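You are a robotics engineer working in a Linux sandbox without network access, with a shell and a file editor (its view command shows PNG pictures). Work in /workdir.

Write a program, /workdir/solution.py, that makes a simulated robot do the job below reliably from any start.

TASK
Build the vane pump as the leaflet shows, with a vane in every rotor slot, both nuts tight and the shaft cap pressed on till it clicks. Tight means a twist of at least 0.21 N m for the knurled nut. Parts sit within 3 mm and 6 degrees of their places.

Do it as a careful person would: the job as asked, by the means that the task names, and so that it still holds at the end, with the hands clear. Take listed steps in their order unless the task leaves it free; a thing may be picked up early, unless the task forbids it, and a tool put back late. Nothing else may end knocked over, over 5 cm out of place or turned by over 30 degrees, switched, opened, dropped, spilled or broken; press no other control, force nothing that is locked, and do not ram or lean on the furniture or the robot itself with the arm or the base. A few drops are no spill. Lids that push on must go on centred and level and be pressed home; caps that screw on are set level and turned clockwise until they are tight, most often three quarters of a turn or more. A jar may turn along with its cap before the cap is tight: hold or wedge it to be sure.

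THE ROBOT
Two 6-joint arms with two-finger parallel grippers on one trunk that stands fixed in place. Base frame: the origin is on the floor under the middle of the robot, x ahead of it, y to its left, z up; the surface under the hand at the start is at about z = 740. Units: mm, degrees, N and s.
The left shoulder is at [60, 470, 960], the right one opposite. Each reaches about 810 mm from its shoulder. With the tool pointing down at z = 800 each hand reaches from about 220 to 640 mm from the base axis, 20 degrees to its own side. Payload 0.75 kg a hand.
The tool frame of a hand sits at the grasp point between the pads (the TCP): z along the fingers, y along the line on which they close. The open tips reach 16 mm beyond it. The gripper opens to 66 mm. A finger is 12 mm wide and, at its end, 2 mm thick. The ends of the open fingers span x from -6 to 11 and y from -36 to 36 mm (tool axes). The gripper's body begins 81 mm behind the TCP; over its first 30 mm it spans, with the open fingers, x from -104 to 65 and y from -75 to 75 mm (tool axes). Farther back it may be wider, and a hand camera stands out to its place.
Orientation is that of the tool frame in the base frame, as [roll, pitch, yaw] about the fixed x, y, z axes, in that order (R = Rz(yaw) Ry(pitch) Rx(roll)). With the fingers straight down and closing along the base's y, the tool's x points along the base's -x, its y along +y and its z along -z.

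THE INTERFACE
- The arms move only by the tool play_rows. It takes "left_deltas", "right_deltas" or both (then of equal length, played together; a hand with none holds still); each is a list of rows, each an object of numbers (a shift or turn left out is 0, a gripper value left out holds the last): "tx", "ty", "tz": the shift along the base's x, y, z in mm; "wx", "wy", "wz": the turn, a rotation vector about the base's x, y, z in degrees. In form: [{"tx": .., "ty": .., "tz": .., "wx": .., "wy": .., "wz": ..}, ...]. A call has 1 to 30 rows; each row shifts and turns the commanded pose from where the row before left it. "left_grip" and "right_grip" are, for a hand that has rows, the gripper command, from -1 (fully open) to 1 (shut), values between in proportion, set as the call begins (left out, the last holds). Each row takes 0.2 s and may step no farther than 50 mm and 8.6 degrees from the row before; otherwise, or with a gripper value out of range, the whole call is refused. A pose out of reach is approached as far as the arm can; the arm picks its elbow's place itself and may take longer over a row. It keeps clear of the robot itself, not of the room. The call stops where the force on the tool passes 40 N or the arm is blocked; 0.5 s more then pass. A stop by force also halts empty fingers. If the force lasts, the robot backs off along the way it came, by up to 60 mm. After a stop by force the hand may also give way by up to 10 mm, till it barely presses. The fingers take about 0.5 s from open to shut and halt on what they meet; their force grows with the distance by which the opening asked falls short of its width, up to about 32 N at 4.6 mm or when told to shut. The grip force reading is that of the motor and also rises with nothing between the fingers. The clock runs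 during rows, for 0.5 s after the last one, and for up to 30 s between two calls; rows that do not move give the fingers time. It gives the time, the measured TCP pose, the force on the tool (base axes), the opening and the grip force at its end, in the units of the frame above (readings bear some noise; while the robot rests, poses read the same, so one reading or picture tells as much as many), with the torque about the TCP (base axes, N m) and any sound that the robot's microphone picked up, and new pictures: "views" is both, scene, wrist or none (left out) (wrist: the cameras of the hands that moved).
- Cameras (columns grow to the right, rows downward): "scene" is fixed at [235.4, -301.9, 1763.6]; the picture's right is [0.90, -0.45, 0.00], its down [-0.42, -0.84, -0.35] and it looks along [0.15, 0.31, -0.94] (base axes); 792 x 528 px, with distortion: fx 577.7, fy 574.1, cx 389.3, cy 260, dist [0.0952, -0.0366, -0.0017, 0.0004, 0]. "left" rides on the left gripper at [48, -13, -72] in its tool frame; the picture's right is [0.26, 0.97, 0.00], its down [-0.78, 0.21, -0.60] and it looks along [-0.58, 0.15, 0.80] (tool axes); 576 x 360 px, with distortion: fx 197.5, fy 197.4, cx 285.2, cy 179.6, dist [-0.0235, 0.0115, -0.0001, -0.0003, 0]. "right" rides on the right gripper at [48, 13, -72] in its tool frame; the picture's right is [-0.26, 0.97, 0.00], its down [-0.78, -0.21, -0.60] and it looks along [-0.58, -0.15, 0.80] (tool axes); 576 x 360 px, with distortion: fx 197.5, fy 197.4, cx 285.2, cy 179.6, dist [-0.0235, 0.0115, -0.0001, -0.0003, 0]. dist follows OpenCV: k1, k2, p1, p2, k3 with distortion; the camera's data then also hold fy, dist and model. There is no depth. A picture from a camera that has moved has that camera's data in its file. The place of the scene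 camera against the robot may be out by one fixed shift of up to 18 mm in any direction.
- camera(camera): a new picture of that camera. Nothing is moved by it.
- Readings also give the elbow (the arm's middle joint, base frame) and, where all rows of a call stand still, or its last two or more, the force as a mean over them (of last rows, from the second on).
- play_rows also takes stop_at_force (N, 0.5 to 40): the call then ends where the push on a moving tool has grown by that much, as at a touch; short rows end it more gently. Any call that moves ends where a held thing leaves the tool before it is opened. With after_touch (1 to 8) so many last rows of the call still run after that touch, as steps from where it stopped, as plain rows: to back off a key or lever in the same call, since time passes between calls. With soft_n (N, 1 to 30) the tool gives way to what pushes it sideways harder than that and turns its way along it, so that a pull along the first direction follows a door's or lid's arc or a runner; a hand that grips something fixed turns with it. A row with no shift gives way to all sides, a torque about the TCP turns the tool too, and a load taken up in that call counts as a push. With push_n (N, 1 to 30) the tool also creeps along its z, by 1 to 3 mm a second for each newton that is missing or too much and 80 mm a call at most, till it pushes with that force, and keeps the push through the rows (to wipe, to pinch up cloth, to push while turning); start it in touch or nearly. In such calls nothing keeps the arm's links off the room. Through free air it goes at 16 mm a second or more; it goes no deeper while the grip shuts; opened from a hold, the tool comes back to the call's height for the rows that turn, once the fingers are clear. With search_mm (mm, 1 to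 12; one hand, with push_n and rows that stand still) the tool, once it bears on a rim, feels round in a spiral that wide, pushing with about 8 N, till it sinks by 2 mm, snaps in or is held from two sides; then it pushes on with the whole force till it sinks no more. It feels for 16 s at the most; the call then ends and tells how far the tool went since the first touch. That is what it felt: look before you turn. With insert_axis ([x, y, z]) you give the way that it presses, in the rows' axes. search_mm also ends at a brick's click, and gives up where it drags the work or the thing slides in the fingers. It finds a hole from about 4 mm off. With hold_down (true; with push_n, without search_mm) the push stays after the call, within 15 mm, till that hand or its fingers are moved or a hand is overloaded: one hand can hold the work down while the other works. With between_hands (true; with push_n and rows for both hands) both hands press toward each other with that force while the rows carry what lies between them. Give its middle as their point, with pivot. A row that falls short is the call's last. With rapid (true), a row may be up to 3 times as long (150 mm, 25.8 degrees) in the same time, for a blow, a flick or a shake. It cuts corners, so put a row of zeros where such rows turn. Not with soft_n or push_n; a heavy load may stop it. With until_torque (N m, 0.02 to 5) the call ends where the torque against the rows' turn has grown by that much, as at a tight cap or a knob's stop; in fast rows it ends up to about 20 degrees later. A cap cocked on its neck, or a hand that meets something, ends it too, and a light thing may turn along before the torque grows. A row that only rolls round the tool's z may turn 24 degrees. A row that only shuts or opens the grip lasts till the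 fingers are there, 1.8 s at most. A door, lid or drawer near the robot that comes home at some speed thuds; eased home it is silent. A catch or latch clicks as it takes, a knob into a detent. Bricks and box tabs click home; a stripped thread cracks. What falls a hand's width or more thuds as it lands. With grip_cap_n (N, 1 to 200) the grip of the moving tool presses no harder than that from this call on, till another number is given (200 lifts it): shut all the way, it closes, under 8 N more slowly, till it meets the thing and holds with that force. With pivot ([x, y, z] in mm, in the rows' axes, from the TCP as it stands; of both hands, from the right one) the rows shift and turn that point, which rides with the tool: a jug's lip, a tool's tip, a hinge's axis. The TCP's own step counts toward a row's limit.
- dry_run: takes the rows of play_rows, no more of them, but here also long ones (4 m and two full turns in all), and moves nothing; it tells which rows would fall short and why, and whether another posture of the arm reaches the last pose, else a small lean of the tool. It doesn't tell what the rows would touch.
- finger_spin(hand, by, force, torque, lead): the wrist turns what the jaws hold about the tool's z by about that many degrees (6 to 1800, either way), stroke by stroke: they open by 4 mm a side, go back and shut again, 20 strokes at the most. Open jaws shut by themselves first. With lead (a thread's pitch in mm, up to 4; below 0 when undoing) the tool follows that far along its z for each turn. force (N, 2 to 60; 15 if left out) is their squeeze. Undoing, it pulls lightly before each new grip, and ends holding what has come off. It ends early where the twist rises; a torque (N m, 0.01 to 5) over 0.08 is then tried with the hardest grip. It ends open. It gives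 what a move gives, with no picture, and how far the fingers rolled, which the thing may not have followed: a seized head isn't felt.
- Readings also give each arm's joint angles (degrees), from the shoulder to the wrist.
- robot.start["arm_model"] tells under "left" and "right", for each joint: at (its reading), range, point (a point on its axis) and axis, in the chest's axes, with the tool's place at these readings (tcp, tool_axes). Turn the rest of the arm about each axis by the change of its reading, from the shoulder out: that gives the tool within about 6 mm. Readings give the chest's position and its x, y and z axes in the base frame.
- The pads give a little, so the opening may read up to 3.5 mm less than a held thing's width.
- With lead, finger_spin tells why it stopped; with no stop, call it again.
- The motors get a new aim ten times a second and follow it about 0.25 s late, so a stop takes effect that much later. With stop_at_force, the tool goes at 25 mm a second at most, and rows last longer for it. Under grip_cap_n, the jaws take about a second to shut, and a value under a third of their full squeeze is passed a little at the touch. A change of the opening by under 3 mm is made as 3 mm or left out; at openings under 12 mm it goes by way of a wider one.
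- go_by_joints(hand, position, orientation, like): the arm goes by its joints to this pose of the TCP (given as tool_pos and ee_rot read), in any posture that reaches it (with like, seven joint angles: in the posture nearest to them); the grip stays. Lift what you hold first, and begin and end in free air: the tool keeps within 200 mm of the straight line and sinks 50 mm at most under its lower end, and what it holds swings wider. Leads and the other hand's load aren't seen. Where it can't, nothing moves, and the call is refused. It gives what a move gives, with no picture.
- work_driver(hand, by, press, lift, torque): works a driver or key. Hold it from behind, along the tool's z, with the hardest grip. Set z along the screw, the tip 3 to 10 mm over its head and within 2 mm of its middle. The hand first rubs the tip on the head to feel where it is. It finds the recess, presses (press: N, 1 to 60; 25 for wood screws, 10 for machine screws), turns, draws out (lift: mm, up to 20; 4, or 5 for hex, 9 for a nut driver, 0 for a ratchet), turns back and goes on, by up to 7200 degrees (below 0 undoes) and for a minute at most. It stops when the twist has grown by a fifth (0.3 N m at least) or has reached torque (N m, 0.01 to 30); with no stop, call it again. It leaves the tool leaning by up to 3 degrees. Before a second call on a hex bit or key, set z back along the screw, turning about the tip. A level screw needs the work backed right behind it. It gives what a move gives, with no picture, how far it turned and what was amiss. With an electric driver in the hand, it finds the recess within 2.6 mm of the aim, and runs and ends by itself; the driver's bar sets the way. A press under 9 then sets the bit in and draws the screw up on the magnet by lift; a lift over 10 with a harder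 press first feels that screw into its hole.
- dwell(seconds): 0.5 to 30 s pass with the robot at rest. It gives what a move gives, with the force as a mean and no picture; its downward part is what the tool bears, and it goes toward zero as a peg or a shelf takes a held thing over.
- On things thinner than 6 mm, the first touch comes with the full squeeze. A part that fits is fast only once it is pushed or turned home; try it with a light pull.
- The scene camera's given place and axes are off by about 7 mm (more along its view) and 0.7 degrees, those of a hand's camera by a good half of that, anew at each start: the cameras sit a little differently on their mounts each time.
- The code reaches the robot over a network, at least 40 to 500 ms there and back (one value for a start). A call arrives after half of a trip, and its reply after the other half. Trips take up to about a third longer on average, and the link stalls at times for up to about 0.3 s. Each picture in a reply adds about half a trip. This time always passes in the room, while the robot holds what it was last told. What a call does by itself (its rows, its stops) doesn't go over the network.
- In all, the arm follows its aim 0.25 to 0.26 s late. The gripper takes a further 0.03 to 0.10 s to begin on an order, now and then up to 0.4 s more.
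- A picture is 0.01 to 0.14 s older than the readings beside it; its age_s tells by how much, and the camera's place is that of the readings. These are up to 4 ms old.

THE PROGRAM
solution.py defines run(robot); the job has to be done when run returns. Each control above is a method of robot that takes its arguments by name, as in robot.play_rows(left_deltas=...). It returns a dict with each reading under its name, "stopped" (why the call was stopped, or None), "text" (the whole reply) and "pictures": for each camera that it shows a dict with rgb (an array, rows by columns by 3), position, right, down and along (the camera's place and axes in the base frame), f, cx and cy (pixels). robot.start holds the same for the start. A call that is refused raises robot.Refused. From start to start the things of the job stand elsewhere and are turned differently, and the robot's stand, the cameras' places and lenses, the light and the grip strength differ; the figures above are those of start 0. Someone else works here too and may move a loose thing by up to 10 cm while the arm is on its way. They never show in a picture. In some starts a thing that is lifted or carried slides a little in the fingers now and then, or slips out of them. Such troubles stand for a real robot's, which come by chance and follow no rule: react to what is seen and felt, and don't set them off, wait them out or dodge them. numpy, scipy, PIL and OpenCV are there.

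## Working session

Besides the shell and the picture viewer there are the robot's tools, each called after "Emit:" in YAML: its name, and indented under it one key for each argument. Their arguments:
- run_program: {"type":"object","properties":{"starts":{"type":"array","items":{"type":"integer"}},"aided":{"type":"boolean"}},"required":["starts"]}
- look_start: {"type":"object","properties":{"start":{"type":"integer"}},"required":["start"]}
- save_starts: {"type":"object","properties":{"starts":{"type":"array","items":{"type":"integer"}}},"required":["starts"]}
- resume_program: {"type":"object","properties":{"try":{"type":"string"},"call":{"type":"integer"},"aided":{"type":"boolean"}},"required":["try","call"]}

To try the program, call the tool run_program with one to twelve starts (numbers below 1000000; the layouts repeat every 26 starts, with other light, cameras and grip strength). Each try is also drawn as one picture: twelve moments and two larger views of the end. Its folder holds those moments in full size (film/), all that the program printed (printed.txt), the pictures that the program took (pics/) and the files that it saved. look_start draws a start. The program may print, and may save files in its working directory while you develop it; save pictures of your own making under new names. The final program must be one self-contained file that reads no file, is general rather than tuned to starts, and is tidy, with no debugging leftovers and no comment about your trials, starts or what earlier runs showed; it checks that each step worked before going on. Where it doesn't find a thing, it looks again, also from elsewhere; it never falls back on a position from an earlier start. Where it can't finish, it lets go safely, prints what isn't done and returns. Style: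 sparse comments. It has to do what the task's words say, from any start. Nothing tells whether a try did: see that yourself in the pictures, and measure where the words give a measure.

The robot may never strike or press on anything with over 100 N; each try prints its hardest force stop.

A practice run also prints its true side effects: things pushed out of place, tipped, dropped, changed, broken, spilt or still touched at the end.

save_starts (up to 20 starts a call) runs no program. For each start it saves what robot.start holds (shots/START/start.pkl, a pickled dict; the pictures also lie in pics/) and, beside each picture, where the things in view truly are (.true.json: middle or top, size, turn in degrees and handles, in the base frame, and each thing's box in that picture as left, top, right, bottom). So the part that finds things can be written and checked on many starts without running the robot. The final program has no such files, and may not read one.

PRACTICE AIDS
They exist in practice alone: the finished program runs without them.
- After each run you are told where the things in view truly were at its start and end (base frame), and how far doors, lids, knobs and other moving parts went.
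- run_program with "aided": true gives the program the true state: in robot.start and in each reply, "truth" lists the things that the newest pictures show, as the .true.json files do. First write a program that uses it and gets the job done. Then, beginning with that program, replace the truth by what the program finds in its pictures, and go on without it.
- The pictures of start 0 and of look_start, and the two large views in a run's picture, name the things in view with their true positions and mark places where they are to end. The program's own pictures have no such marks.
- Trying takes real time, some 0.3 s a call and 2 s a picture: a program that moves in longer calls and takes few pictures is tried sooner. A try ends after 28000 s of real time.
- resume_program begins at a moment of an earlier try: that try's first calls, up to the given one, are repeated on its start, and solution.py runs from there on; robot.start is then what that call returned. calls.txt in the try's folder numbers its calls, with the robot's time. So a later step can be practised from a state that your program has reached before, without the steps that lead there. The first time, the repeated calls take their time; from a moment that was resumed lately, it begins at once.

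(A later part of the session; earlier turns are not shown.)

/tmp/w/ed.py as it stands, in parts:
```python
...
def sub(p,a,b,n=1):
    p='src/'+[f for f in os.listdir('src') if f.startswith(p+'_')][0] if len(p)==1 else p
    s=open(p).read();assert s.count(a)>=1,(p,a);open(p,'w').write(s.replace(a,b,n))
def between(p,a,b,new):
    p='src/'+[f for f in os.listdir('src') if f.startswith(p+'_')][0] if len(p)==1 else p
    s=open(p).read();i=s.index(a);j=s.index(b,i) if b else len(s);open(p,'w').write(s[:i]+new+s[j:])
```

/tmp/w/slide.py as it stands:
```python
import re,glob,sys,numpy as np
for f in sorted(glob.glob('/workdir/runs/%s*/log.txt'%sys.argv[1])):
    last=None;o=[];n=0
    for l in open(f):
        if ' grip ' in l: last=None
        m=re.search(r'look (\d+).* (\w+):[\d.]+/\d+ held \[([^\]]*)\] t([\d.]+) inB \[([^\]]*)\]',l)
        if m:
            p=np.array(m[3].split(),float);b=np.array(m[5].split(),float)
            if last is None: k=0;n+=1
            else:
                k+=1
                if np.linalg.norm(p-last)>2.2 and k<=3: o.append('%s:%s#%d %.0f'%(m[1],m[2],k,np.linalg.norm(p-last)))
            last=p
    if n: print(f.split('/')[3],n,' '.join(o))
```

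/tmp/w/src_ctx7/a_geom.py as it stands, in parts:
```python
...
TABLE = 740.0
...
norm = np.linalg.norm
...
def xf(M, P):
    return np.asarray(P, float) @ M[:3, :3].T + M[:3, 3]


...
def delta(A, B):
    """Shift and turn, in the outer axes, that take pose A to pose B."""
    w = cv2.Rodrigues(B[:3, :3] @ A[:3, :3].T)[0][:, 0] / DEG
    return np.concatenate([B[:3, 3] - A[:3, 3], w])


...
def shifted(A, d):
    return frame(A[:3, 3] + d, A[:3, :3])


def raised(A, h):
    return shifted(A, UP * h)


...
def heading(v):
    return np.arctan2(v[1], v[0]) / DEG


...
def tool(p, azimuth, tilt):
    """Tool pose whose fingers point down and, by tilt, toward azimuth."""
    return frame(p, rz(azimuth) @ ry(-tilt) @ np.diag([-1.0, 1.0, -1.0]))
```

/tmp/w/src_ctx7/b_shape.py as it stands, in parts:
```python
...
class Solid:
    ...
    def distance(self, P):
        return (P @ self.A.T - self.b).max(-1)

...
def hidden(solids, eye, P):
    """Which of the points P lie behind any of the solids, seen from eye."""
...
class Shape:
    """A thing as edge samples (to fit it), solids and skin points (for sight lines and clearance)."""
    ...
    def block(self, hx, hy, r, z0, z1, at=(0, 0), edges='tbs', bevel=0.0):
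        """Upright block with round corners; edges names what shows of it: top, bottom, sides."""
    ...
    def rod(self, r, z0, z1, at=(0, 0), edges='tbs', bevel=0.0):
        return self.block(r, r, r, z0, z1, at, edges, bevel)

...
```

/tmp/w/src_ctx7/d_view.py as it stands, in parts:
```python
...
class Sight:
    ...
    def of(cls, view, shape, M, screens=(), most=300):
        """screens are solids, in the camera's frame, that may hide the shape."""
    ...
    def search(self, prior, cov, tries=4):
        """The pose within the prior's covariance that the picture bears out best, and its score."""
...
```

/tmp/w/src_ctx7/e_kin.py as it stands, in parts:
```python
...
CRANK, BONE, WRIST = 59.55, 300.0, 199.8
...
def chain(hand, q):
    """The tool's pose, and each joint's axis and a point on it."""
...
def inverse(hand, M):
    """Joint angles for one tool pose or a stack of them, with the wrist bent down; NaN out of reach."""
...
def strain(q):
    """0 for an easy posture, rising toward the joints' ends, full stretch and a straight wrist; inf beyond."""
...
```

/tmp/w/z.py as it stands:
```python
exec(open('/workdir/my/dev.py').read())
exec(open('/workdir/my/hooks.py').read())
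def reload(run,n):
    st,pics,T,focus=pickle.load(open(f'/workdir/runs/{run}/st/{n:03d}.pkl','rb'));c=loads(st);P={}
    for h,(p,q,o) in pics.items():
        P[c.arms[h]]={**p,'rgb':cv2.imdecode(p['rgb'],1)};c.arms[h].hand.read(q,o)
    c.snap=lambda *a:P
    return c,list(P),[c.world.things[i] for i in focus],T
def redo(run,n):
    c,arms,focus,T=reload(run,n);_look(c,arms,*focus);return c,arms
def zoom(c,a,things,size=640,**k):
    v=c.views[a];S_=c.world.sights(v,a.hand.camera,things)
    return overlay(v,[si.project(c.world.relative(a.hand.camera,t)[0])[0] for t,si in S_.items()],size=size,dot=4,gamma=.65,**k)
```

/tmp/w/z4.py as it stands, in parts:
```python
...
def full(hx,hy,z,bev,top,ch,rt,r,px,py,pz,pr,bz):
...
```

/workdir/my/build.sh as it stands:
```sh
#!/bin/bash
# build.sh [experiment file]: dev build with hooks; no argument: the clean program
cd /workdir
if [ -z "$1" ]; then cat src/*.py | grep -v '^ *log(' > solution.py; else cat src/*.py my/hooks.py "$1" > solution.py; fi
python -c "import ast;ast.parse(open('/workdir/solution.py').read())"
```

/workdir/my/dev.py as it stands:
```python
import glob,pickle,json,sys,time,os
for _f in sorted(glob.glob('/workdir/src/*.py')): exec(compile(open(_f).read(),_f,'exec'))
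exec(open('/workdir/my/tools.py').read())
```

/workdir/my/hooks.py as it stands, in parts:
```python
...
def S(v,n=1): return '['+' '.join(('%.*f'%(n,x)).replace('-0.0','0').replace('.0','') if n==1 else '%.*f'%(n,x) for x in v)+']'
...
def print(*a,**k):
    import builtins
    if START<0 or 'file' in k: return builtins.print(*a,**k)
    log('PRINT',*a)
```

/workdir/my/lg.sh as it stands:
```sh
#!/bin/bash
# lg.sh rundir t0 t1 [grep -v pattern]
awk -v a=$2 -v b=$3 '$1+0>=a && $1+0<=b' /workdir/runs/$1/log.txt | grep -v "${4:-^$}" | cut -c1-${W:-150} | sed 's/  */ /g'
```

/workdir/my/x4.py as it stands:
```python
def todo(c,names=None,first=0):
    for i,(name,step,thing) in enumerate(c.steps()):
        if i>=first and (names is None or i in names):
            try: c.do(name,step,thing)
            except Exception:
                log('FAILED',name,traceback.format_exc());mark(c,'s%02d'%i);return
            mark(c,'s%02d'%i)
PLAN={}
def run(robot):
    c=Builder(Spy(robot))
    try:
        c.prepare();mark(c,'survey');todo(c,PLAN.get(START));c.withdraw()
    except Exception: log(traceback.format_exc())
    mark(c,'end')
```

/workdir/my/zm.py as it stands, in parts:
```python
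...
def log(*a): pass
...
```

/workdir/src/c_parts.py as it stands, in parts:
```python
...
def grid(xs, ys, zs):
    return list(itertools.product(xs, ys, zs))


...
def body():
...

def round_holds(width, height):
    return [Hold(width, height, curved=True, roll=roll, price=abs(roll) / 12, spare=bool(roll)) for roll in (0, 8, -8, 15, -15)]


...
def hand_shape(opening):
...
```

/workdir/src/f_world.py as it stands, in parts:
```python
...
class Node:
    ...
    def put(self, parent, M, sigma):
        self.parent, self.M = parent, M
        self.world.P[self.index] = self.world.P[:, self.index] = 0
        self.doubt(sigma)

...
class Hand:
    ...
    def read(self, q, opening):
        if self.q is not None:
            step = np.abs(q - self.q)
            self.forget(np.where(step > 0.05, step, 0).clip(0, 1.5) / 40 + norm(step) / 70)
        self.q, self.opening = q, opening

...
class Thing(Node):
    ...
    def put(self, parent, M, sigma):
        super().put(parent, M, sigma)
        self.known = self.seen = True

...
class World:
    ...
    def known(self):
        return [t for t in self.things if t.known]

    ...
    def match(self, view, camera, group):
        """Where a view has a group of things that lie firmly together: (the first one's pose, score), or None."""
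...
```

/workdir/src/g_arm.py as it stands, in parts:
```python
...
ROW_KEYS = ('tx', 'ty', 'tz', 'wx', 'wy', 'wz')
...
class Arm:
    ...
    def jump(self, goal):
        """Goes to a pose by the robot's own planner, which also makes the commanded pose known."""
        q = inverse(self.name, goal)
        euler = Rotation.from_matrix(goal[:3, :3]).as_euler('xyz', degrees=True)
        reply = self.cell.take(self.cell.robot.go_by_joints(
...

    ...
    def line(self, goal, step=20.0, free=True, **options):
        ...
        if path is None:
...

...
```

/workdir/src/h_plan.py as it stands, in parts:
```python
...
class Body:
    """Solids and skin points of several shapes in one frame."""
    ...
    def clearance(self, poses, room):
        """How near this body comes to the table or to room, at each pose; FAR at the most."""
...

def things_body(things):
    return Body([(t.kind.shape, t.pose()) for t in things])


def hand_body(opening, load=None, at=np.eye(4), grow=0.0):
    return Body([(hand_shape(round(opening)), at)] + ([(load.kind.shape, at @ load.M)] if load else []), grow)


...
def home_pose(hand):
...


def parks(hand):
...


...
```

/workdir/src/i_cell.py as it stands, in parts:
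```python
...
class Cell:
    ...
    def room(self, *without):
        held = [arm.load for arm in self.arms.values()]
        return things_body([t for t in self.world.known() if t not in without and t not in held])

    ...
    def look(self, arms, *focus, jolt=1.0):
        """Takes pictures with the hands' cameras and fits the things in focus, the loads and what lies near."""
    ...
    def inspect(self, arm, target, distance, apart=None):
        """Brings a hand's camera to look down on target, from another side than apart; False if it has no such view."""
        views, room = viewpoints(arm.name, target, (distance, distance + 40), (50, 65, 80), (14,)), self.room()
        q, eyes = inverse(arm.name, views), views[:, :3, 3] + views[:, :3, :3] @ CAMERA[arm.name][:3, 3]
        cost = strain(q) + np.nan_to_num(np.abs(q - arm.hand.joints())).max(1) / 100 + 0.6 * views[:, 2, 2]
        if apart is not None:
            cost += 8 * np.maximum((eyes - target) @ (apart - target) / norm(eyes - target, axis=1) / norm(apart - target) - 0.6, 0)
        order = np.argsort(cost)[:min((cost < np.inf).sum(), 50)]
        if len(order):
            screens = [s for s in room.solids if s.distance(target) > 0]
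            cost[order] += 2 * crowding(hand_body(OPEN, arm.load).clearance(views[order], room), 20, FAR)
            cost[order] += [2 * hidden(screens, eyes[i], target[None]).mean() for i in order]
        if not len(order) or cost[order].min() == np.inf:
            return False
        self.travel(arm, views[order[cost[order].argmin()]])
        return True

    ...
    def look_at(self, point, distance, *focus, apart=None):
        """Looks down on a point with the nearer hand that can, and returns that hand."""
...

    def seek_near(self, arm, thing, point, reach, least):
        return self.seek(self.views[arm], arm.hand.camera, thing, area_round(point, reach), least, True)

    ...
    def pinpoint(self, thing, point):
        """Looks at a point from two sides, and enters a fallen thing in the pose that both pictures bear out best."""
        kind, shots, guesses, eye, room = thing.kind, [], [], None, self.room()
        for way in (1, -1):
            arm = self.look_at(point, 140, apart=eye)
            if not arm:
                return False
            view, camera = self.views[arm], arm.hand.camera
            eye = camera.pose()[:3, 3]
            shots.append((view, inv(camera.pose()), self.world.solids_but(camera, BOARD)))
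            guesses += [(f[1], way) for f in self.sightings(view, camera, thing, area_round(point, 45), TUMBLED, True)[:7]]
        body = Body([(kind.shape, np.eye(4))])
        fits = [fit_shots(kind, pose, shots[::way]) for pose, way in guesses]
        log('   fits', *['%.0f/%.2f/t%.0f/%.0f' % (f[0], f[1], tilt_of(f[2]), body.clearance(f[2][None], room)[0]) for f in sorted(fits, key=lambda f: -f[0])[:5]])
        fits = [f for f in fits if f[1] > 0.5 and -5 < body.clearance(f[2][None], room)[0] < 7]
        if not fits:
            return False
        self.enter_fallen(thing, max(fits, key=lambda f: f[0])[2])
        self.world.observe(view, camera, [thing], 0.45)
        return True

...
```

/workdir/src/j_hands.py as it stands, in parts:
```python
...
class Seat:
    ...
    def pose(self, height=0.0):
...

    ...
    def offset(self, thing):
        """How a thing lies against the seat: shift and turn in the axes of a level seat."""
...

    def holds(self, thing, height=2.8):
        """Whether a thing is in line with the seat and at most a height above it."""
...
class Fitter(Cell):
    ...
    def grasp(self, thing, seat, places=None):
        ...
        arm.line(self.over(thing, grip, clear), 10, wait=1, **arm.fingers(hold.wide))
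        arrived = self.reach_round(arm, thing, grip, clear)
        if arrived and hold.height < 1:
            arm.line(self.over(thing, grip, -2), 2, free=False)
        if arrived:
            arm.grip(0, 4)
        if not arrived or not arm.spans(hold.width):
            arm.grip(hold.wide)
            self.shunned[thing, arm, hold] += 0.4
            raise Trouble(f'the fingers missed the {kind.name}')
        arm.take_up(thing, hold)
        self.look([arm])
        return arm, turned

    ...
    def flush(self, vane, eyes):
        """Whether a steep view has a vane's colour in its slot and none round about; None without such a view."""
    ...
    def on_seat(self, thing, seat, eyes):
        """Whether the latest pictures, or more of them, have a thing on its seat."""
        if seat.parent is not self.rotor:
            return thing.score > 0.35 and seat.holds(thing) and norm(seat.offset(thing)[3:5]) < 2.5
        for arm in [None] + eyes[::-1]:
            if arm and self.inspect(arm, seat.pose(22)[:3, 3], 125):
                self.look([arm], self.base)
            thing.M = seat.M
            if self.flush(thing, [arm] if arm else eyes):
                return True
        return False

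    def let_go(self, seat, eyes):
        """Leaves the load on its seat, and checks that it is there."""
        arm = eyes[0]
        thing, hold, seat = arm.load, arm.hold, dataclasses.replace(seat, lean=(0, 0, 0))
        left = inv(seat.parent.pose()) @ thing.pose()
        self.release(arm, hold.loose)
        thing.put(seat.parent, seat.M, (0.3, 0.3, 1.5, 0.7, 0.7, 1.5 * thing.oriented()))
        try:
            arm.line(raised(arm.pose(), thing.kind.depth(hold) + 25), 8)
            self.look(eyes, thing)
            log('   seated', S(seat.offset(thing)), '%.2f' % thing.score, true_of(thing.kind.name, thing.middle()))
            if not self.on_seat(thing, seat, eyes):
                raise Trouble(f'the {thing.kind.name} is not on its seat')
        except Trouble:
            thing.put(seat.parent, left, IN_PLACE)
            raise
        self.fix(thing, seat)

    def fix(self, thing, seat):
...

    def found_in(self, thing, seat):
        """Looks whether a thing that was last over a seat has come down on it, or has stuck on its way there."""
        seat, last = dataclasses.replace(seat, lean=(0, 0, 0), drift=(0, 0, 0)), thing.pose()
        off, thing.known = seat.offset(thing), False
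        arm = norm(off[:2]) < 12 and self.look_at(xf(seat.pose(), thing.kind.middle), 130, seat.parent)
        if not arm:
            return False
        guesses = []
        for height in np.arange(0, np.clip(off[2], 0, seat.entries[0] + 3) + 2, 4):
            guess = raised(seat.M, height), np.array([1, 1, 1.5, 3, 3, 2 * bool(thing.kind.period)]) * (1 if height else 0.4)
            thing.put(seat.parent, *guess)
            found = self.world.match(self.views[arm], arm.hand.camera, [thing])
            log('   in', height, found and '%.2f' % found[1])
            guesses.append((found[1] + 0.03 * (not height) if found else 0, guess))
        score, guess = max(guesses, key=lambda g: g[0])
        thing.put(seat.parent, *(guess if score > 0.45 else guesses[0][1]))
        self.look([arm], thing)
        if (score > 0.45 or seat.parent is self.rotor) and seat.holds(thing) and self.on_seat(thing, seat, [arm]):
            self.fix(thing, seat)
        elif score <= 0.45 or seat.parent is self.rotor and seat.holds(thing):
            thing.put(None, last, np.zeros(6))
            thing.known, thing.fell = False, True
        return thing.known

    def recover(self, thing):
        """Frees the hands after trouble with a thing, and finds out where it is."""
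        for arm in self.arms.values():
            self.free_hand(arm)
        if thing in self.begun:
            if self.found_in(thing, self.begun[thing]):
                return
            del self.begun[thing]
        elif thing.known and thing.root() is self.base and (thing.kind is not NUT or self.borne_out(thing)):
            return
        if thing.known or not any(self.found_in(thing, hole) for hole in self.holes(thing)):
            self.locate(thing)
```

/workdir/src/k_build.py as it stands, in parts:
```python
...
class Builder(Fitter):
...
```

```bash
cd /workdir && cat > my/x10.py <<'E'
import re
def run(robot):
    c=Builder(robot);arm=c.arms['left'];arm.jump(home_pose('left'));c.arms['right'].jump(parks('right')[0])
    out=[];first=True
    rng=np.random.default_rng(0)
    n=0
    while n<260:
        az,tl,y,z=rng.uniform(-130,130),rng.uniform(-40,70),rng.uniform(-250,420),rng.uniform(770,1050)
        a=tool((420,y,z),az,tl)
        a=shifted(a,(300-xf(a,(0,0,-WRIST))[0],0,0))
        P=np.array([shifted(a,(-10*k,0,0)) for k in range(27)])
        q=inverse('left',P);ok=strain(q)<np.inf
        if not ok[:3].all(): continue
        m=int(np.argmin(ok)) if not ok.all() else len(ok)
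        if m<14: continue
        rows=[dict(zip(ROW_KEYS,delta(arm.command,a).tolist()))]+[{'tx':-10.}]*(m-1)
        try: r=robot.dry_run(left_deltas=rows)
        except robot.Refused as e: log('refused',e);n+=1;continue
        n+=1;out.append((P[:m],r['text']))
    pickle.dump(out,open('dry.pkl','wb'))
E
my/build.sh my/x10.py; rm -f my/a.png; RAW=1 python my/zm.py 034_start132 3 70 220l 220r 221l 222l 223l 224l 2>&1 | tail -3; cat my/zm.py
```

```text
# zm.py run cols half names... : re-fits looks and shows crops centred on the load (or the focus thing)
exec(open('/tmp/w/z.py').read())
def log(*a): pass
run,cols,half=sys.argv[1],int(sys.argv[2]),int(sys.argv[3]);ims=[]
size=min(1400//cols,460)
for n in sys.argv[4:]:
    c,arms,focus,T=reload(run,int(n[:-1]));_look(c,arms,*focus)
    a=c.arms['left' if n[-1]=='l' else 'right'];v=c.views[a];cam=a.hand.camera
    t=([x.load for x in c.arms.values() if x.load] or focus[::-1] or [c.base])[0]
    if os.environ.get('T'): t=eval(os.environ['T'])
    ce=v.pixels(xf(inv(cam.pose()),t.middle()))
    S_=c.world.sights(v,cam,[x for x in c.world.known() if x is not c.leaflet])
    im=overlay(v,[] if os.environ.get('RAW') else [si.project(c.world.relative(cam,x)[0])[0] for x,si in S_.items()],size=size,centre=ce,half=half,dot=3,gamma=.7)
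    cv2.putText(im,n,(4,20),0,.7,(0,0,0),4);cv2.putText(im,n,(4,20),0,.7,(255,255,255),1);ims.append(im)
while len(ims)%cols: ims.append(ims[0]*0)
cv2.imwrite('/workdir/my/a.png',np.vstack([np.hstack(ims[i:i+cols]) for i in range(0,len(ims),cols)])[:,:,::-1])
```

View /workdir/my/a.png

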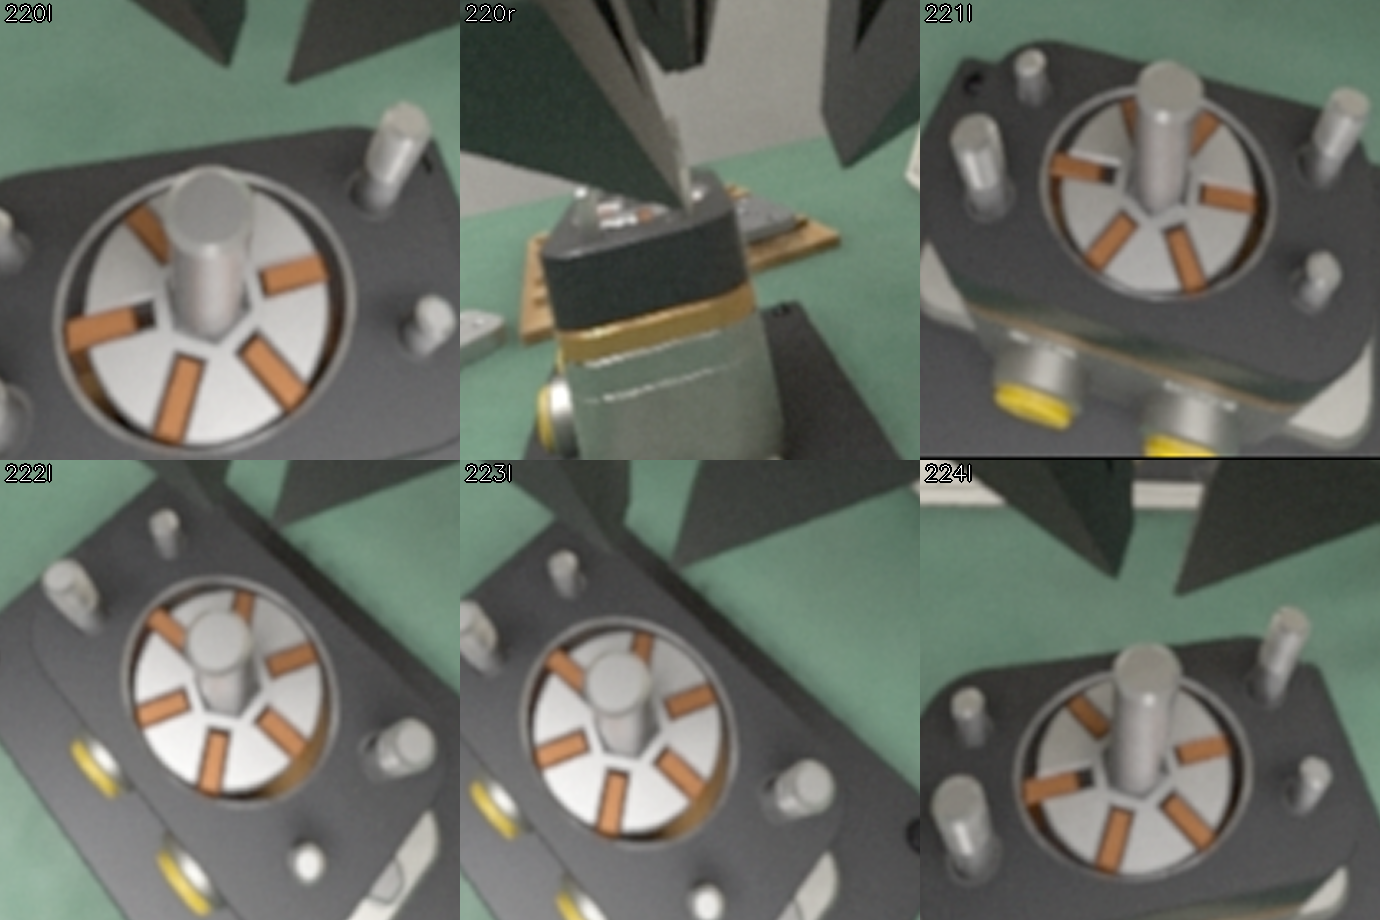

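Emit:
run_program:
  starts: [134]
  aided: true

```text
start 134: the program ran to its end; ended at 69 s after 262 calls; force stops 0; side effects: none; picture: runs/035_start134/film.png
truly, at the start (base frame, mm): bronze wear plate middle [516.0, 200.0, 762.0], turned -97.0 degrees; cam ring middle [407.0, 115.0, 751.0], turned 24.0 degrees; steel port plate middle [620.0, 188.0, 762.0], turned -97.0 degrees; pump cover middle [658.0, 385.0, 758.0], turned -159.0 degrees; dowel pin middle [604.0, -185.0, 778.0], turned -89.0 degrees; dowel pin middle [605.0, -225.0, 778.0], turned -89.0 degrees; pump shaft middle [605.0, -275.0, 791.0], turned -89.0 degrees; slotted rotor middle [600.0, -345.0, 777.0], turned -89.0 degrees; pump vane middle [522.0, -186.0, 770.0], turned 1.0 degrees; pump vane middle [523.0, -222.0, 770.0], turned 1.0 degrees; pump vane middle [523.0, -258.0, 770.0], turned 1.0 degrees; pump vane middle [524.0, -294.0, 770.0], turned 1.0 degrees; pump vane middle [524.0, -330.0, 770.0], turned 1.0 degrees; pump vane middle [525.0, -366.0, 770.0], turned 1.0 degrees; knurled nut middle [385.0, -79.0, 751.0], turned -137.0 degrees; knurled nut middle [509.0, 69.0, 751.0], turned 136.0 degrees
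truly, at the end (base frame, mm): bronze wear plate middle [516.0, 200.0, 762.0], turned -97.0 degrees; cam ring middle [407.0, 115.0, 751.0], turned 24.0 degrees; steel port plate middle [620.0, 188.0, 762.0], turned -97.0 degrees; pump cover middle [658.0, 385.0, 758.0], turned -159.0 degrees; dowel pin middle [604.0, -185.0, 778.0], turned -89.0 degrees; dowel pin middle [605.0, -225.0, 778.0], turned -89.0 degrees; pump shaft middle [605.0, -275.0, 791.0], turned -89.0 degrees; slotted rotor middle [600.0, -345.0, 777.0], turned -89.0 degrees; pump vane middle [522.0, -186.0, 770.0], turned 1.0 degrees; pump vane middle [523.0, -222.0, 770.0], turned 1.0 degrees; pump vane middle [523.0, -258.0, 770.0], turned 1.0 degrees; pump vane middle [524.0, -294.0, 770.0], turned 1.0 degrees; pump vane middle [524.0, -330.0, 770.0], turned 1.0 degrees; pump vane middle [525.0, -366.0, 770.0], turned 1.0 degrees; knurled nut middle [385.0, -79.0, 751.0], turned -137.0 degrees; knurled nut middle [509.0, 69.0, 751.0], turned 136.0 degrees
```

```bash
cd /workdir && cat /tmp/w/z.py /tmp/w/ed.py; cat > /tmp/w/t2.py <<'E'
exec(open('/tmp/w/z.py').read())
import re
D=pickle.load(open('/workdir/runs/035_start134/dry.pkl','rb'))
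print(len(D))
for P,t in D[:4]: print(len(P),t[:700]);print()
E
python /tmp/w/t2.py
```

```text
exec(open('/workdir/my/dev.py').read())
exec(open('/workdir/my/hooks.py').read())
def reload(run,n):
    st,pics,T,focus=pickle.load(open(f'/workdir/runs/{run}/st/{n:03d}.pkl','rb'));c=loads(st);P={}
    for h,(p,q,o) in pics.items():
        P[c.arms[h]]={**p,'rgb':cv2.imdecode(p['rgb'],1)};c.arms[h].hand.read(q,o)
    c.snap=lambda *a:P
    return c,list(P),[c.world.things[i] for i in focus],T
def redo(run,n):
    c,arms,focus,T=reload(run,n);_look(c,arms,*focus);return c,arms
def zoom(c,a,things,size=640,**k):
    v=c.views[a];S_=c.world.sights(v,a.hand.camera,things)
    return overlay(v,[si.project(c.world.relative(a.hand.camera,t)[0])[0] for t,si in S_.items()],size=size,dot=4,gamma=.65,**k)
import os;os.chdir('/workdir')
def sub(p,a,b,n=1):
    p='src/'+[f for f in os.listdir('src') if f.startswith(p+'_')][0] if len(p)==1 else p
    s=open(p).read();assert s.count(a)>=1,(p,a);open(p,'w').write(s.replace(a,b,n))
def between(p,a,b,new):
    p='src/'+[f for f in os.listdir('src') if f.startswith(p+'_')][0] if len(p)==1 else p
    s=open(p).read();i=s.index(a);j=s.index(b,i) if b else len(s);open(p,'w').write(s[:i]+new+s[j:])
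260
23 left hand would fall short: row 9, 10, 11, 12, 13, 14, 15, 16, 17, 18, 19, 20, 21, 22, 23 (row 9: the arm would meet the robot's body; short by 10.0 mm and 0.0 degrees; no clear posture reaches the last pose from here)

27 every row is in reach

27 every row is in reach

27 every row is in reach
```

```bash
cd /workdir && cat > /tmp/w/t2.py <<'E'
exec(open('/tmp/w/z.py').read())
import re
D=pickle.load(open('/workdir/runs/035_start134/dry.pkl','rb'))
print(collections.Counter(re.sub(r'[\d.,]+ ?','',t)[:110] for P,t in D))
X=[]
for P,t in D:
    m=re.search(r'short: row (\d+).*?\(row \d+: (.*?); short by ([\d.]+)',t)
    if m and 'body' in m[2] and int(m[1])>1:
        k=int(m[1])-1;M=shifted(P[k],(float(m[3]),0,0));w=xf(M,(0,0,-WRIST));q=inverse('left',M);e=chain('left',q)[2][2]
        X.append((w,M,e))
X.sort(key=lambda x:x[0][1])
for w,M,e in X[::max(1,len(X)//45)]: print('w',S(w,0),'tcp',S(M[:3,3],0),'el',S(e,0),'az %d'%heading(-M[:3,0]))
E
python /tmp/w/t2.py
```

```text
Counter({'every row is in reach': 161, "left hand would fall short: row (row : the arm would meet the robot's body; short by mm and degrees; no clear ": 94, 'left hand would fall short: row (row : joint at its end (is at the shoulder); short by mm and degrees; another': 2, "left hand would fall short: row (row : the arm would meet the robot's body; short by mm and degrees; another p": 2, "left hand would fall short: row (row : the arm can't take that pose from this posture; short by mm and degrees": 1})
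w [257 -75 971] tcp [194 -69 782] el [159 196 1055] az -4
w [124 -67 1036] tcp [196 -22 855] el [90 216 1128] az 32
w [139 -63 919] tcp [283 -95 785] el [102 190 1076] az -12
w [202 -10 962] tcp [252 119 819] el [132 227 1132] az 68
w [218 6 1038] tcp [218 5 838] el [131 261 1171] az -96
w [200 24 981] tcp [244 139 824] el [129 251 1163] az -111
w [300 43 964] tcp [206 12 791] el [181 255 1141] az 18
w [192 56 972] tcp [263 47 786] el [125 265 1177] az -7
w [152 93 953] tcp [282 78 802] el [108 273 1189] az -6
w [225 118 1003] tcp [237 144 806] el [134 313 1212] az 65
w [212 125 1000] tcp [229 113 802] el [128 316 1215] az -35
w [233 141 994] tcp [237 72 807] el [139 321 1215] az 93
w [231 143 969] tcp [246 174 772] el [145 307 1205] az 63
w [264 152 1013] tcp [219 201 825] el [147 335 1220] az -46
w [208 159 1044] tcp [215 181 845] el [111 363 1242] az -107
w [215 173 975] tcp [243 152 778] el [135 327 1220] az -37
w [275 179 960] tcp [222 217 771] el [171 321 1203] az -35
w [229 185 1039] tcp [209 171 840] el [118 373 1244] az 34
w [158 225 1002] tcp [219 206 813] el [95 381 1251] az -17
w [255 235 1021] tcp [217 195 829] el [129 387 1246] az 46
w [79 262 1022] tcp [183 276 852] el [63 439 1264] az 7
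w [288 275 930] tcp [224 162 778] el [198 351 1206] az -119
w [74 289 969] tcp [234 386 899] el [67 384 1253] az 31
w [183 297 1048] tcp [195 393 873] el [63 465 1266] az 82
w [224 299 1032] tcp [221 284 833] el [91 438 1263] az 77
w [241 304 1028] tcp [220 345 833] el [102 432 1261] az -62
w [205 328 1005] tcp [236 383 816] el [95 436 1262] az -119
w [237 333 1080] tcp [142 396 916] el [51 477 1266] az -33
w [247 337 969] tcp [242 324 770] el [150 406 1245] az 69
w [163 340 1072] tcp [201 405 887] el [17 525 1258] az 60
w [132 355 1038] tcp [127 231 882] el [24 528 1258] az 87
w [230 357 980] tcp [236 239 819] el [129 424 1254] az 92
w [224 361 1043] tcp [214 346 844] el [56 472 1266] az 54
w [255 372 1016] tcp [193 373 826] el [102 449 1262] az 0
w [70 381 1182] tcp [95 420 987] el [36 679 1182] az 56
w [187 383 1088] tcp [198 408 890] el [-22 526 1249] az 66
w [142 384 1068] tcp [144 380 869] el [-29 563 1237] az -59
w [195 396 1070] tcp [171 404 872] el [-13 510 1254] az -17
w [141 412 1097] tcp [154 395 898] el [-86 574 1208] az -53
w [106 414 1126] tcp [125 397 927] el [-82 644 1168] az -40
w [127 415 1096] tcp [116 331 915] el [-91 595 1194] az 82
w [44 421 1204] tcp [36 300 1045] el [136 701 1146] az -93
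w [183 447 1157] tcp [112 417 972] el [-106 501 1215] az 22
w [242 457 976] tcp [252 416 781] el [136 465 1256] az 104
w [123 475 1152] tcp [130 392 971] el [-176 452 1154] az -84
w [247 516 1076] tcp [159 405 935] el [19 460 1263] az -128
```

```bash
cd /workdir && cat > /tmp/w/t2.py <<'E'
exec(open('/tmp/w/z.py').read())
import re
D=pickle.load(open('/workdir/runs/035_start134/dry.pkl','rb'))
F=[];B=[]
for P,t in D:
    m=re.search(r'short: row (\d+).*?\(row \d+: (.*?); short by ([\d.]+)',t)
    if m and 'body' in m[2]:
        k=int(m[1])-1
        if k>0: F+=list(P[:k]);B.append((P[k-1],P[k]))
    elif not m: F+=list(P)
F=np.array(F);sk=hand_shape(66).skin
pts=(sk@F[:,:3,:3].transpose(0,2,1)+F[:,None,:3,3]).reshape(-1,3)
ims=[]
for y0,y1 in((-300,-150),(-150,0),(0,150),(150,300),(300,450),(450,600)):
    im=np.full((560,450,3),255,np.uint8);p=pts[(pts[:,1]>y0)&(pts[:,1]<y1)]
    u=(p[:,0]+100).astype(int);v=(1280-p[:,2]).astype(int);k=(u>=0)&(u<450)&(v>=0)&(v<560);im[v[k],u[k]]=(0,120,0)
    for a,b in B:
        s=xf(b,sk);s=s[(s[:,1]>y0)&(s[:,1]<y1)]
        for x in s: cv2.circle(im,(int(x[0]+100),int(1280-x[2])),1,(0,0,255),-1)
    for x in(0,100,200): cv2.line(im,(x+100,0),(x+100,559),(200,150,150))
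    for z in(800,900,1000,1100): cv2.line(im,(0,1280-z),(449,1280-z),(200,150,150))
    cv2.putText(im,f'y {y0}..{y1}',(4,20),0,.7,(0,0,0),1);ims.append(im)
cv2.imwrite('/workdir/my/a.png',np.vstack([np.hstack(ims[:3]),np.hstack(ims[3:])]))
pickle.dump((F,B),open('/tmp/w/body.pkl','wb'))
E
rm -f my/a.png; python /tmp/w/t2.py
```

```text
(no output)
```

View /workdir/my/a.png

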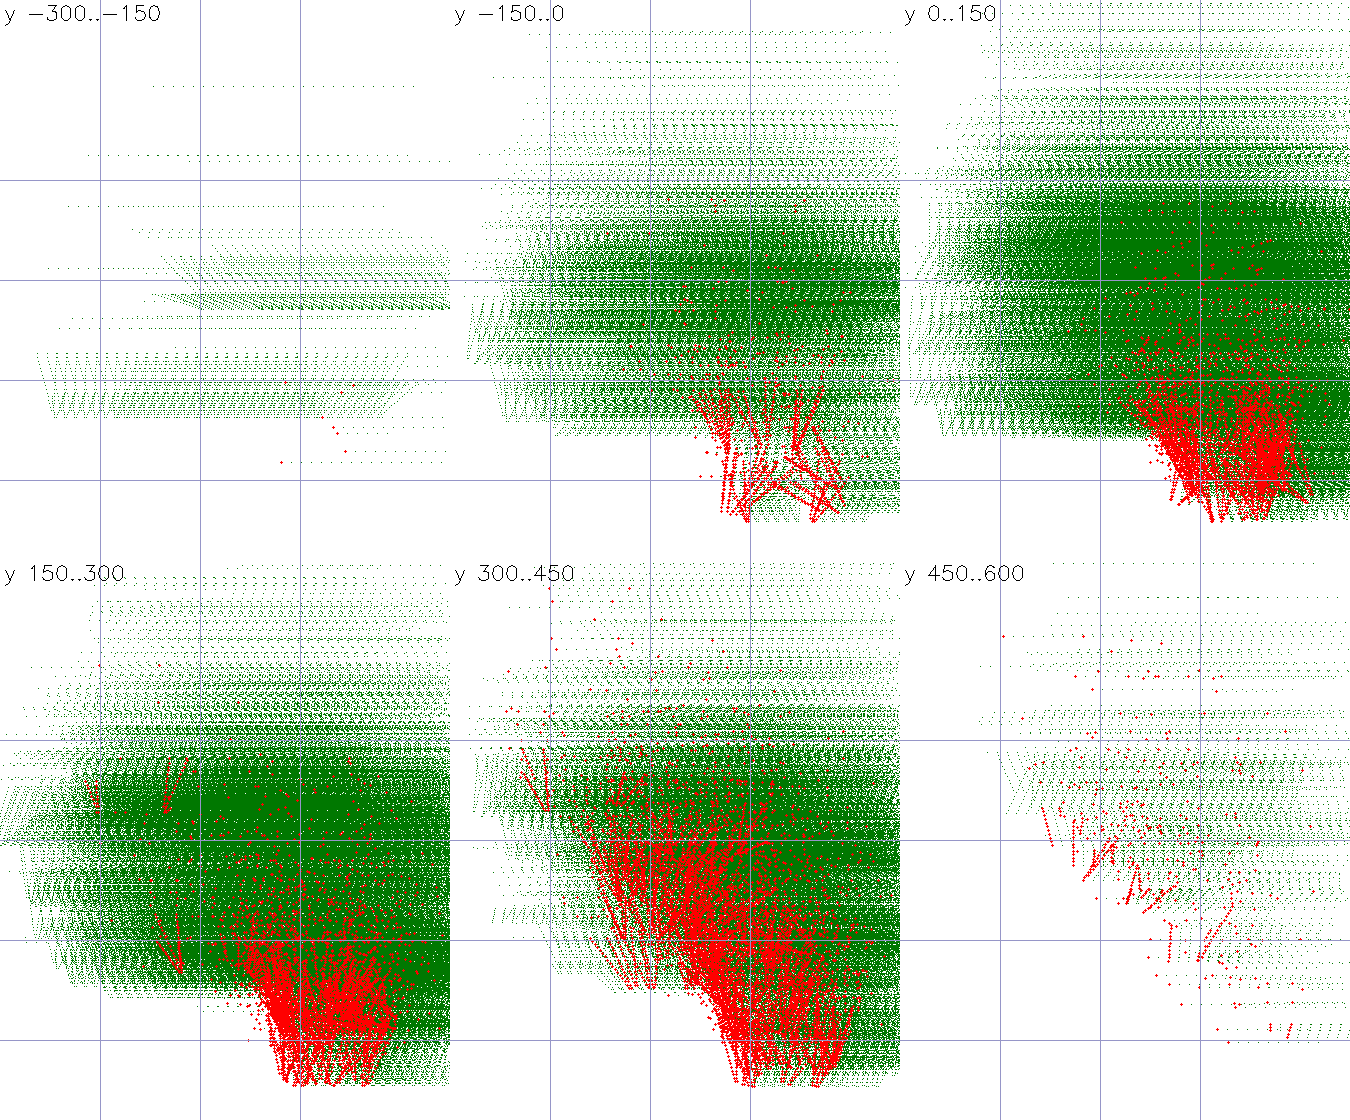

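```bash
cd /workdir && cat > /tmp/w/t2.py <<'E'
exec(open('/tmp/w/z.py').read())
F,B=pickle.load(open('/tmp/w/body.pkl','rb'))
A=np.array([a for a,b in B]);R=np.array([b for a,b in B])
hb=hand_body(66)
def room(X,Z,r,h):
    s=Shape().block(200,650,0,740,Z,(X-200,0),edges='')
    s.skin=np.array([(X,y,Z) for y in range(-650,651,12)],float)
    for sd in(1,-1): s.rod(r,740,h,(60,470*sd),edges='')
    return Body([(s,np.eye(4))])
def cl(P,rm):
    P=P.copy();rm2=rm;g=[]
    global TABLE
    T=TABLE;TABLE=0
    g=hb.clearance(P,rm);TABLE=T;return g
low=(R[:,1,3]<300)
for X in(170,180,190,200,210):
  for Z in(830,840,850,860):
    g=cl(R[low],room(X,Z,50,900));ga=cl(A[low],room(X,Z,50,900))
    print(X,Z,'refused',S(np.percentile(g,[5,50,90,100]),0),'allowed',S(np.percentile(ga,[0,10,50,95]),0))
for r,h in((60,1000),(70,1000),(80,1000),(80,1030),(90,1030),(100,1030)):
    g=cl(R[~low],room(190,845,r,h));ga=cl(A[~low],room(190,845,r,h))
    print(r,h,'refused',S(np.percentile(g,[5,50,80,90,100]),0),'allowed',S(np.percentile(ga,[0,10,50,95]),0))
E
python /tmp/w/t2.py
```

```text
170 830 refused [-12 0 4 26] allowed [-12 -3 6 11]
170 840 refused [-17 -3 1 26] allowed [-12 -4 3 11]
170 850 refused [-18 -7 -0 18] allowed [-15 -10 -1 10]
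170 860 refused [-20 -11 -3 8] allowed [-24 -13 -3 8]
180 830 refused [-18 -6 -1 26] allowed [-22 -10 0 5]
180 840 refused [-21 -10 -6 26] allowed [-22 -12 -3 2]
180 850 refused [-27 -13 -9 18] allowed [-22 -15 -7 1]
180 860 refused [-28 -16 -10 8] allowed [-24 -20 -11 0]
190 830 refused [-23 -11 -1 26] allowed [-30 -14 -6 5]
190 840 refused [-27 -16 -10 26] allowed [-32 -18 -10 -4]
190 850 refused [-31 -19 -15 18] allowed [-32 -22 -13 -8]
190 860 refused [-37 -23 -19 8] allowed [-32 -24 -16 -9]
200 830 refused [-29 -17 -1 26] allowed [-30 -20 -11 5]
200 840 refused [-33 -21 -11 26] allowed [-40 -22 -16 -5]
200 850 refused [-37 -26 -20 18] allowed [-42 -28 -19 -14]
200 860 refused [-41 -29 -25 8] allowed [-42 -32 -23 -17]
210 830 refused [-36 -22 -1 26] allowed [-30 -28 -17 5]
210 840 refused [-39 -27 -11 26] allowed [-40 -30 -21 -5]
210 850 refused [-43 -31 -21 18] allowed [-50 -32 -26 -15]
210 860 refused [-47 -36 -30 8] allowed [-52 -38 -29 -24]
60 1000 refused [-28 -15 6 10 30] allowed [-29 -20 -10 28]
70 1000 refused [-34 -15 -4 10 30] allowed [-36 -23 -10 22]
80 1000 refused [-39 -17 -13 3 30] allowed [-42 -31 -12 13]
80 1030 refused [-45 -19 -13 3 21] allowed [-54 -39 -12 14]
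90 1030 refused [-55 -23 -15 -7 23] allowed [-59 -45 -17 6]
100 1030 refused [-63 -27 -15 -14 29] allowed [-66 -53 -21 -4]
```

```bash
cd /workdir && cat > /tmp/w/e1.py <<'E'
exec(open('/tmp/w/ed.py').read())
sub('c',"def round_holds(",'''def stand():
    """The robot's own stand, which the hands have to keep clear of."""
    s = Shape().block(190, 650, 0, TABLE, 850, (-8, 0), edges='')
    s.skin = np.array(grid([182], range(-650, 651, 15), [850]), float)
    return s.rod(70, TABLE, 1010, (60, 470), '').rod(70, TABLE, 1010, (60, -470), '')


def round_holds(''')
sub('h','''def things_body(things):
    return Body([(t.kind.shape, t.pose()) for t in things])


''','''STAND = Body([(stand(), np.eye(4))])


''')
sub('i',"return things_body([t for t in self.world.known() if t not in without and t not in held])",
 "return STAND + Body([(t.kind.shape, t.pose()) for t in self.world.known() if t not in without and t not in held])")
sub('i','''            screens = [s for s in room.solids if s.distance(target) > 0]
''','''            screens, marks = [s for s in room.solids if s.distance(target) > 0], target + np.array(grid((-7, 0, 7), (-7, 0, 7), [1]))
''')
sub('i',"[2 * hidden(screens, eyes[i], target[None]).mean() for i in order]","[3 * hidden(screens, eyes[i], marks).mean() for i in order]")
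sub('i','''    def seek_near(self''','''    def looks_round(self, point, distance, *focus):
        """Looks at a point from one side and then from another; yields the hand that has looked."""
        eye = None
        for _ in range(2):
            if arm := self.look_at(point, distance, *focus, apart=eye):
                eye = arm.hand.camera.pose()[:3, 3]
                yield arm

    def seek_near(self''')
sub('i','''        kind, shots, guesses, eye, room = thing.kind, [], [], None, self.room()
        for way in (1, -1):
            arm = self.look_at(point, 140, apart=eye)
            if not arm:
                return False
            view, camera = self.views[arm], arm.hand.camera
            eye = camera.pose()[:3, 3]
''','''        kind, shots, guesses, room = thing.kind, [], [], self.room()
        for way, arm in zip((1, -1), self.looks_round(point, 140)):
            view, camera = self.views[arm], arm.hand.camera
''')
between('j','''        for arm in [None] + eyes[::-1]:''','''    def let_go''','''        for arms in itertools.chain([eyes], ([arm] for arm in self.looks_round(seat.pose(22)[:3, 3], 125, self.base))):
            thing.M = seat.M
            if self.flush(thing, arms):
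                return True
        return False

''')
between('j','''    def found_in''','''    def recover''','''    def found_in(self, thing, seat):
        """Looks whether a thing that was last over a seat has come down on it, or has stuck on its way there."""
        seat, last = dataclasses.replace(seat, lean=(0, 0, 0), drift=(0, 0, 0)), thing.pose()
        off, sigma = seat.offset(thing), np.array([1, 1, 1.5, 3, 3, 2 * bool(thing.kind.period)])
        heights = np.arange(0, np.clip(off[2], 0, seat.entries[0] + 3) + 2, 4)
        guesses = [(seat.parent, raised(seat.M, height), sigma * (1 if height else 0.4)) for height in heights]
        scores, thing.known = np.zeros((0, len(heights))), False
        for arm in self.looks_round(seat.pose(thing.kind.height)[:3, 3], 130, seat.parent) if norm(off[:2]) < 12 else ():
            scores = np.vstack([scores, 0 * heights])
            for k, guess in enumerate(guesses):
                thing.put(*guess)
                scores[-1, k] = (self.world.match(self.views[arm], arm.hand.camera, [thing]) or (None, 0.4))[1]
            log('   in', S(scores[-1], 2))
            thing.put(*guesses[0])
            if seat.parent is self.rotor and self.flush(thing, [arm]):
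                self.fix(thing, seat)
                return True
            thing.known = False
        scores = scores.min(0, initial=min(len(scores), 1)) + 0.03 * (heights == 0)
        if scores.max() > 0.45:
            thing.put(*guesses[scores.argmax()])
            self.look([arm], thing)
            if not seat.holds(thing):
                return True
            if self.on_seat(thing, seat, [arm]):
                self.fix(thing, seat)
                return True
        thing.put(None, last, np.zeros(6))
        thing.known, thing.fell = False, True
        return False

''')
sub('j','''            self.shunned[thing, arm, hold] += 0.4
''','''            self.shunned.update({(thing, arm, h): 0.5 for h in (kind.holds if not arrived else [hold])})
''')
E
python /tmp/w/e1.py; grep -n "things_body" src/* my/*.py | head; sed -n '/def found_in/,/def recover/p' src/j_hands.py | wc -l
```

```text
32
```

```bash
cd /workdir && cat > /tmp/w/e1.py <<'E'
exec(open('/tmp/w/ed.py').read())
sub('j','''            if not seat.holds(thing):
                return True
            if self.on_seat(thing, seat, [arm]):
                self.fix(thing, seat)
                return True
''','''            if seat.holds(thing) and self.on_seat(thing, seat, [arm]):
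                self.fix(thing, seat)
                return True
            if seat.parent is not self.rotor or not seat.holds(thing):
                return True
''')
E
python /tmp/w/e1.py; my/lg.sh 034_start140 966 1012 | cut -c1-200; grep -l "left the tool" runs/*/log.txt; grep -h -B6 "left the tool" runs/030*/log.txt | cut -c1-150 | head -20
```

```text
 966.9 grip l 0 -> 57.6 [0.3 0 -0.3]
 967.6 look 220 l[-0.3 0 0.1] steel:0.74/281 held [6.2 0.1 18.6] t0.6 inB [-275.7 105.5 -43.7 18]
 969.8 mv l 6 [582 174 817] miss [-1.1 1.4 -6.2] 0.8 Fz -9
 970.5 look 221 l[-0.2 -0.2 -0.4] steel:0.73/282 held [6.2 0.1 18.5] t0.2 inB [-276.9 104 -9.9 18.3]
 974.0 mv r 13 [300 -400 1000] miss [0.2 0.7 1.8] 0.5 Fz 1
 977.1 STOPPED play_rows stopped in row 8 (left hand): the held thing left the tool; the commanded pose is now the measured one
 977.1 TEXT stopped in row 8 (left hand): the held thing left the tool; the commanded pose is now the measured one
 977.9 mv l 7 [360 42 794] miss [-1.2 -2.9 5.6] 0.8 Fz -0
 978.6 PRINT fitting the steel plate: the steel plate has slipped from the fingers
 980.0 mv l 3 [385 86 869] miss [1.2 0.2 1.2] 0.4 Fz -3
 980.8 look 222 l[1 0.2 -1.4] 
 982.1 mv l 1 [382 79 844] miss [-0.9 -0.5 0.6] 0.2 Fz 2
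 982.9 look 223 l[-0.3 0.8 -0.2] steel:0.93/164
 984.3 mv l 1 [381 80 844] miss [0.2 -0.4 0.4] 0.2 Fz -2
 985.1 look 224 l[-0.3 0.3 0.3] steel:0.93/165
 985.1 direct 2.4 detour 3.1
1002.3 mv l 14 [300 400 1000] miss [0.4 0.1 1.9] 0.4 Fz 1
1006.6 mv r 17 [353 22 812] miss [0.4 0.7 -2.3] 0.1 Fz 2
1007.3 look 225 r[0 2.1 0.8] steel:0.82/200
1008.9 mv l 1 [300 400 1000] miss [0.8 0.9 -4.2] 0.9 Fz -2
runs/022_start12/log.txt
runs/024_start39/log.txt
runs/030_start111/log.txt
runs/030_start28/log.txt
runs/034_start140/log.txt
2172.3  mv l 12  [460 -17 884] miss [2.1 -2 0.1] 1.0 Fz -1
2173.2 look 374 l[0.1 0.3 -1] r[0 0 0] body:0.69/149
2173.2       seen 51.4 0.73 TRUE [467 -15 865] yaw -111 tilt 0
2177.8  mv l 12 c [464 -13 884] miss [1.2 -3.6 0.9] 0.8 Fz 0
2177.8    NUT 22 z 51.0 o 27.4 short 0.4 effort 1.9 90 [-0.02 -0.20 0.33] [-8 5 0] TRUE [467 -15 865] yaw -174 tilt 0
2181.8  mv l 12  [460 -17 884] miss [1.7 -2.8 0.8] 1.2 Fz -0
2186.4 STOPPED play_rows stopped in row 16 (left hand): the held thing left the tool; the commanded pose is now the measured one
2186.4 TEXT stopped in row 16 (left hand): the held thing left the tool; the commanded pose is now the measured one
--
2707.4 look 394 l[0.4 -0.2 -0.3] body:0.66/28
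2709.8  mv l 4  [459 -17 884] miss [-1.9 2.3 -0.6] 1.1 Fz 3
2710.8 look 395 l[-0.3 0 0.2] body:0.66/90
2712.0  mv l 1  [459 -17 885] miss [-2.1 2.3 -2] 1.0 Fz 2
2713.0  mv l 1  [459 -17 885] miss [-2.3 2.5 -3] 1.1 Fz 2
2713.9  mv l 1  [459 -17 883] miss [-1.7 2.8 -2.7] 1.0 Fz 2
2718.3 STOPPED play_rows stopped in row 15 (left hand): the held thing left the tool; the commanded pose is now the measured one
2718.3 TEXT stopped in row 15 (left hand): the held thing left the tool; the commanded pose is now the measured one
--
3802.6  mv r 7 c [472 -55 892] miss [-2.5 -1.4 -3.3] 0.3 Fz 1
3803.5 look 447 r[0.2 -0.1 0.3] l[-0.1 0 -0.1] body:0.69/260 cap:0.80/33 held [-1 0.5 22.4] t0.2 inB [1.1 -1.9 64.7 79.8]
```

```bash
cd /workdir && for r in 022_start12 024_start39 030_start111; do echo $r; grep -h -B3 -A3 "STOPPED.*left the tool" runs/$r/log.txt | cut -c1-130 | grep -v TEXT| head -16; done; python /tmp/w/slide.py 034 | cut -c1-200 | head -40
```

```text
022_start12
1022.0  grip r 42 -> 42.2 [0 0.1 -0.1]
1023.4  mv r 2  [498 -135 882] miss [-0.9 -0.7 4.5] 1.4 Fz -2
1025.4  grip r 0 -> 27.4 [0.7 -0.2 0.8]
1029.3 STOPPED play_rows stopped in row 15 (right hand): the held thing left the tool; the commanded pose is now the measured one
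1029.3  mv r 16 c [499 -137 882] miss [-1.5 1.5 10] 13.7 Fz 2
1030.4    stroke -60 True {'until_torque': 0.2} went -46 | stop stopped in row 15 (right hand): the held thing left the tool; the 
024_start39
2458.2  mv l 7 c [471 51 895] miss [4.3 1.4 3] 1.2 Fz 5
2459.1 look 421 l[-0.2 0.4 0] r[0 0 0] body:0.77/199 cap:0.67/37 held [1.2 -0.3 25] t1.9 inB [-2.4 4.1 71.7 150.1]
2459.1    off [4.1 -2.3 9.7 1.5 -0.7 0.1]
2462.1 STOPPED play_rows stopped in row 8 (left hand): the held thing left the tool; the commanded pose is now the measured one
2462.1  mv l 7 c [470 51 893] miss [1.6 1.3 -0.3] 1.5 Fz 2
030_start111
2177.8  mv l 12 c [464 -13 884] miss [1.2 -3.6 0.9] 0.8 Fz 0
2177.8    NUT 22 z 51.0 o 27.4 short 0.4 effort 1.9 90 [-0.02 -0.20 0.33] [-8 5 0] TRUE [467 -15 865] yaw -174 tilt 0
2181.8  mv l 12  [460 -17 884] miss [1.7 -2.8 0.8] 1.2 Fz -0
2186.4 STOPPED play_rows stopped in row 16 (left hand): the held thing left the tool; the commanded pose is now the measured one
2187.4  mv l 12 c [464 -13 884] miss [-1.4 -13.8 16.1] 2.5 Fz -0
2187.4 PRINT tightening nut 2: the fingers have lost the nut
--
2712.0  mv l 1  [459 -17 885] miss [-2.1 2.3 -2] 1.0 Fz 2
2713.0  mv l 1  [459 -17 885] miss [-2.3 2.5 -3] 1.1 Fz 2
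2713.9  mv l 1  [459 -17 883] miss [-1.7 2.8 -2.7] 1.0 Fz 2
2718.3 STOPPED play_rows stopped in row 15 (left hand): the held thing left the tool; the commanded pose is now the measured one
2719.3  mv l 12 c p2 [464 -13 884] miss [1.7 21.8 -17.1] 9.6 Fz -1
2719.3 PRINT tightening nut 2: the fingers have lost the nut
--
3805.5  mv r 2 c p5 [472 -56 886] miss [-1.4 -0.8 1.1] 0.2 Fz 7
3806.4 look 448 r[0 -0.3 -0.1] l[-0.1 -0.1 0] body:0.68/262 cap:0.78/40 held [-1.1 0.5 22.4] t1.1 inB [0.8 -1.5 62.3 79.9]
034_start132 16 
034_start134 11 
034_start137 18 119:ring#2 3
034_start140 20 270:nut#2 3
```

```bash
cd /workdir && my/build.sh my/x4.py && rm -rf runs/020_* runs/021_* runs/023_*
```

```text
(no output)
```

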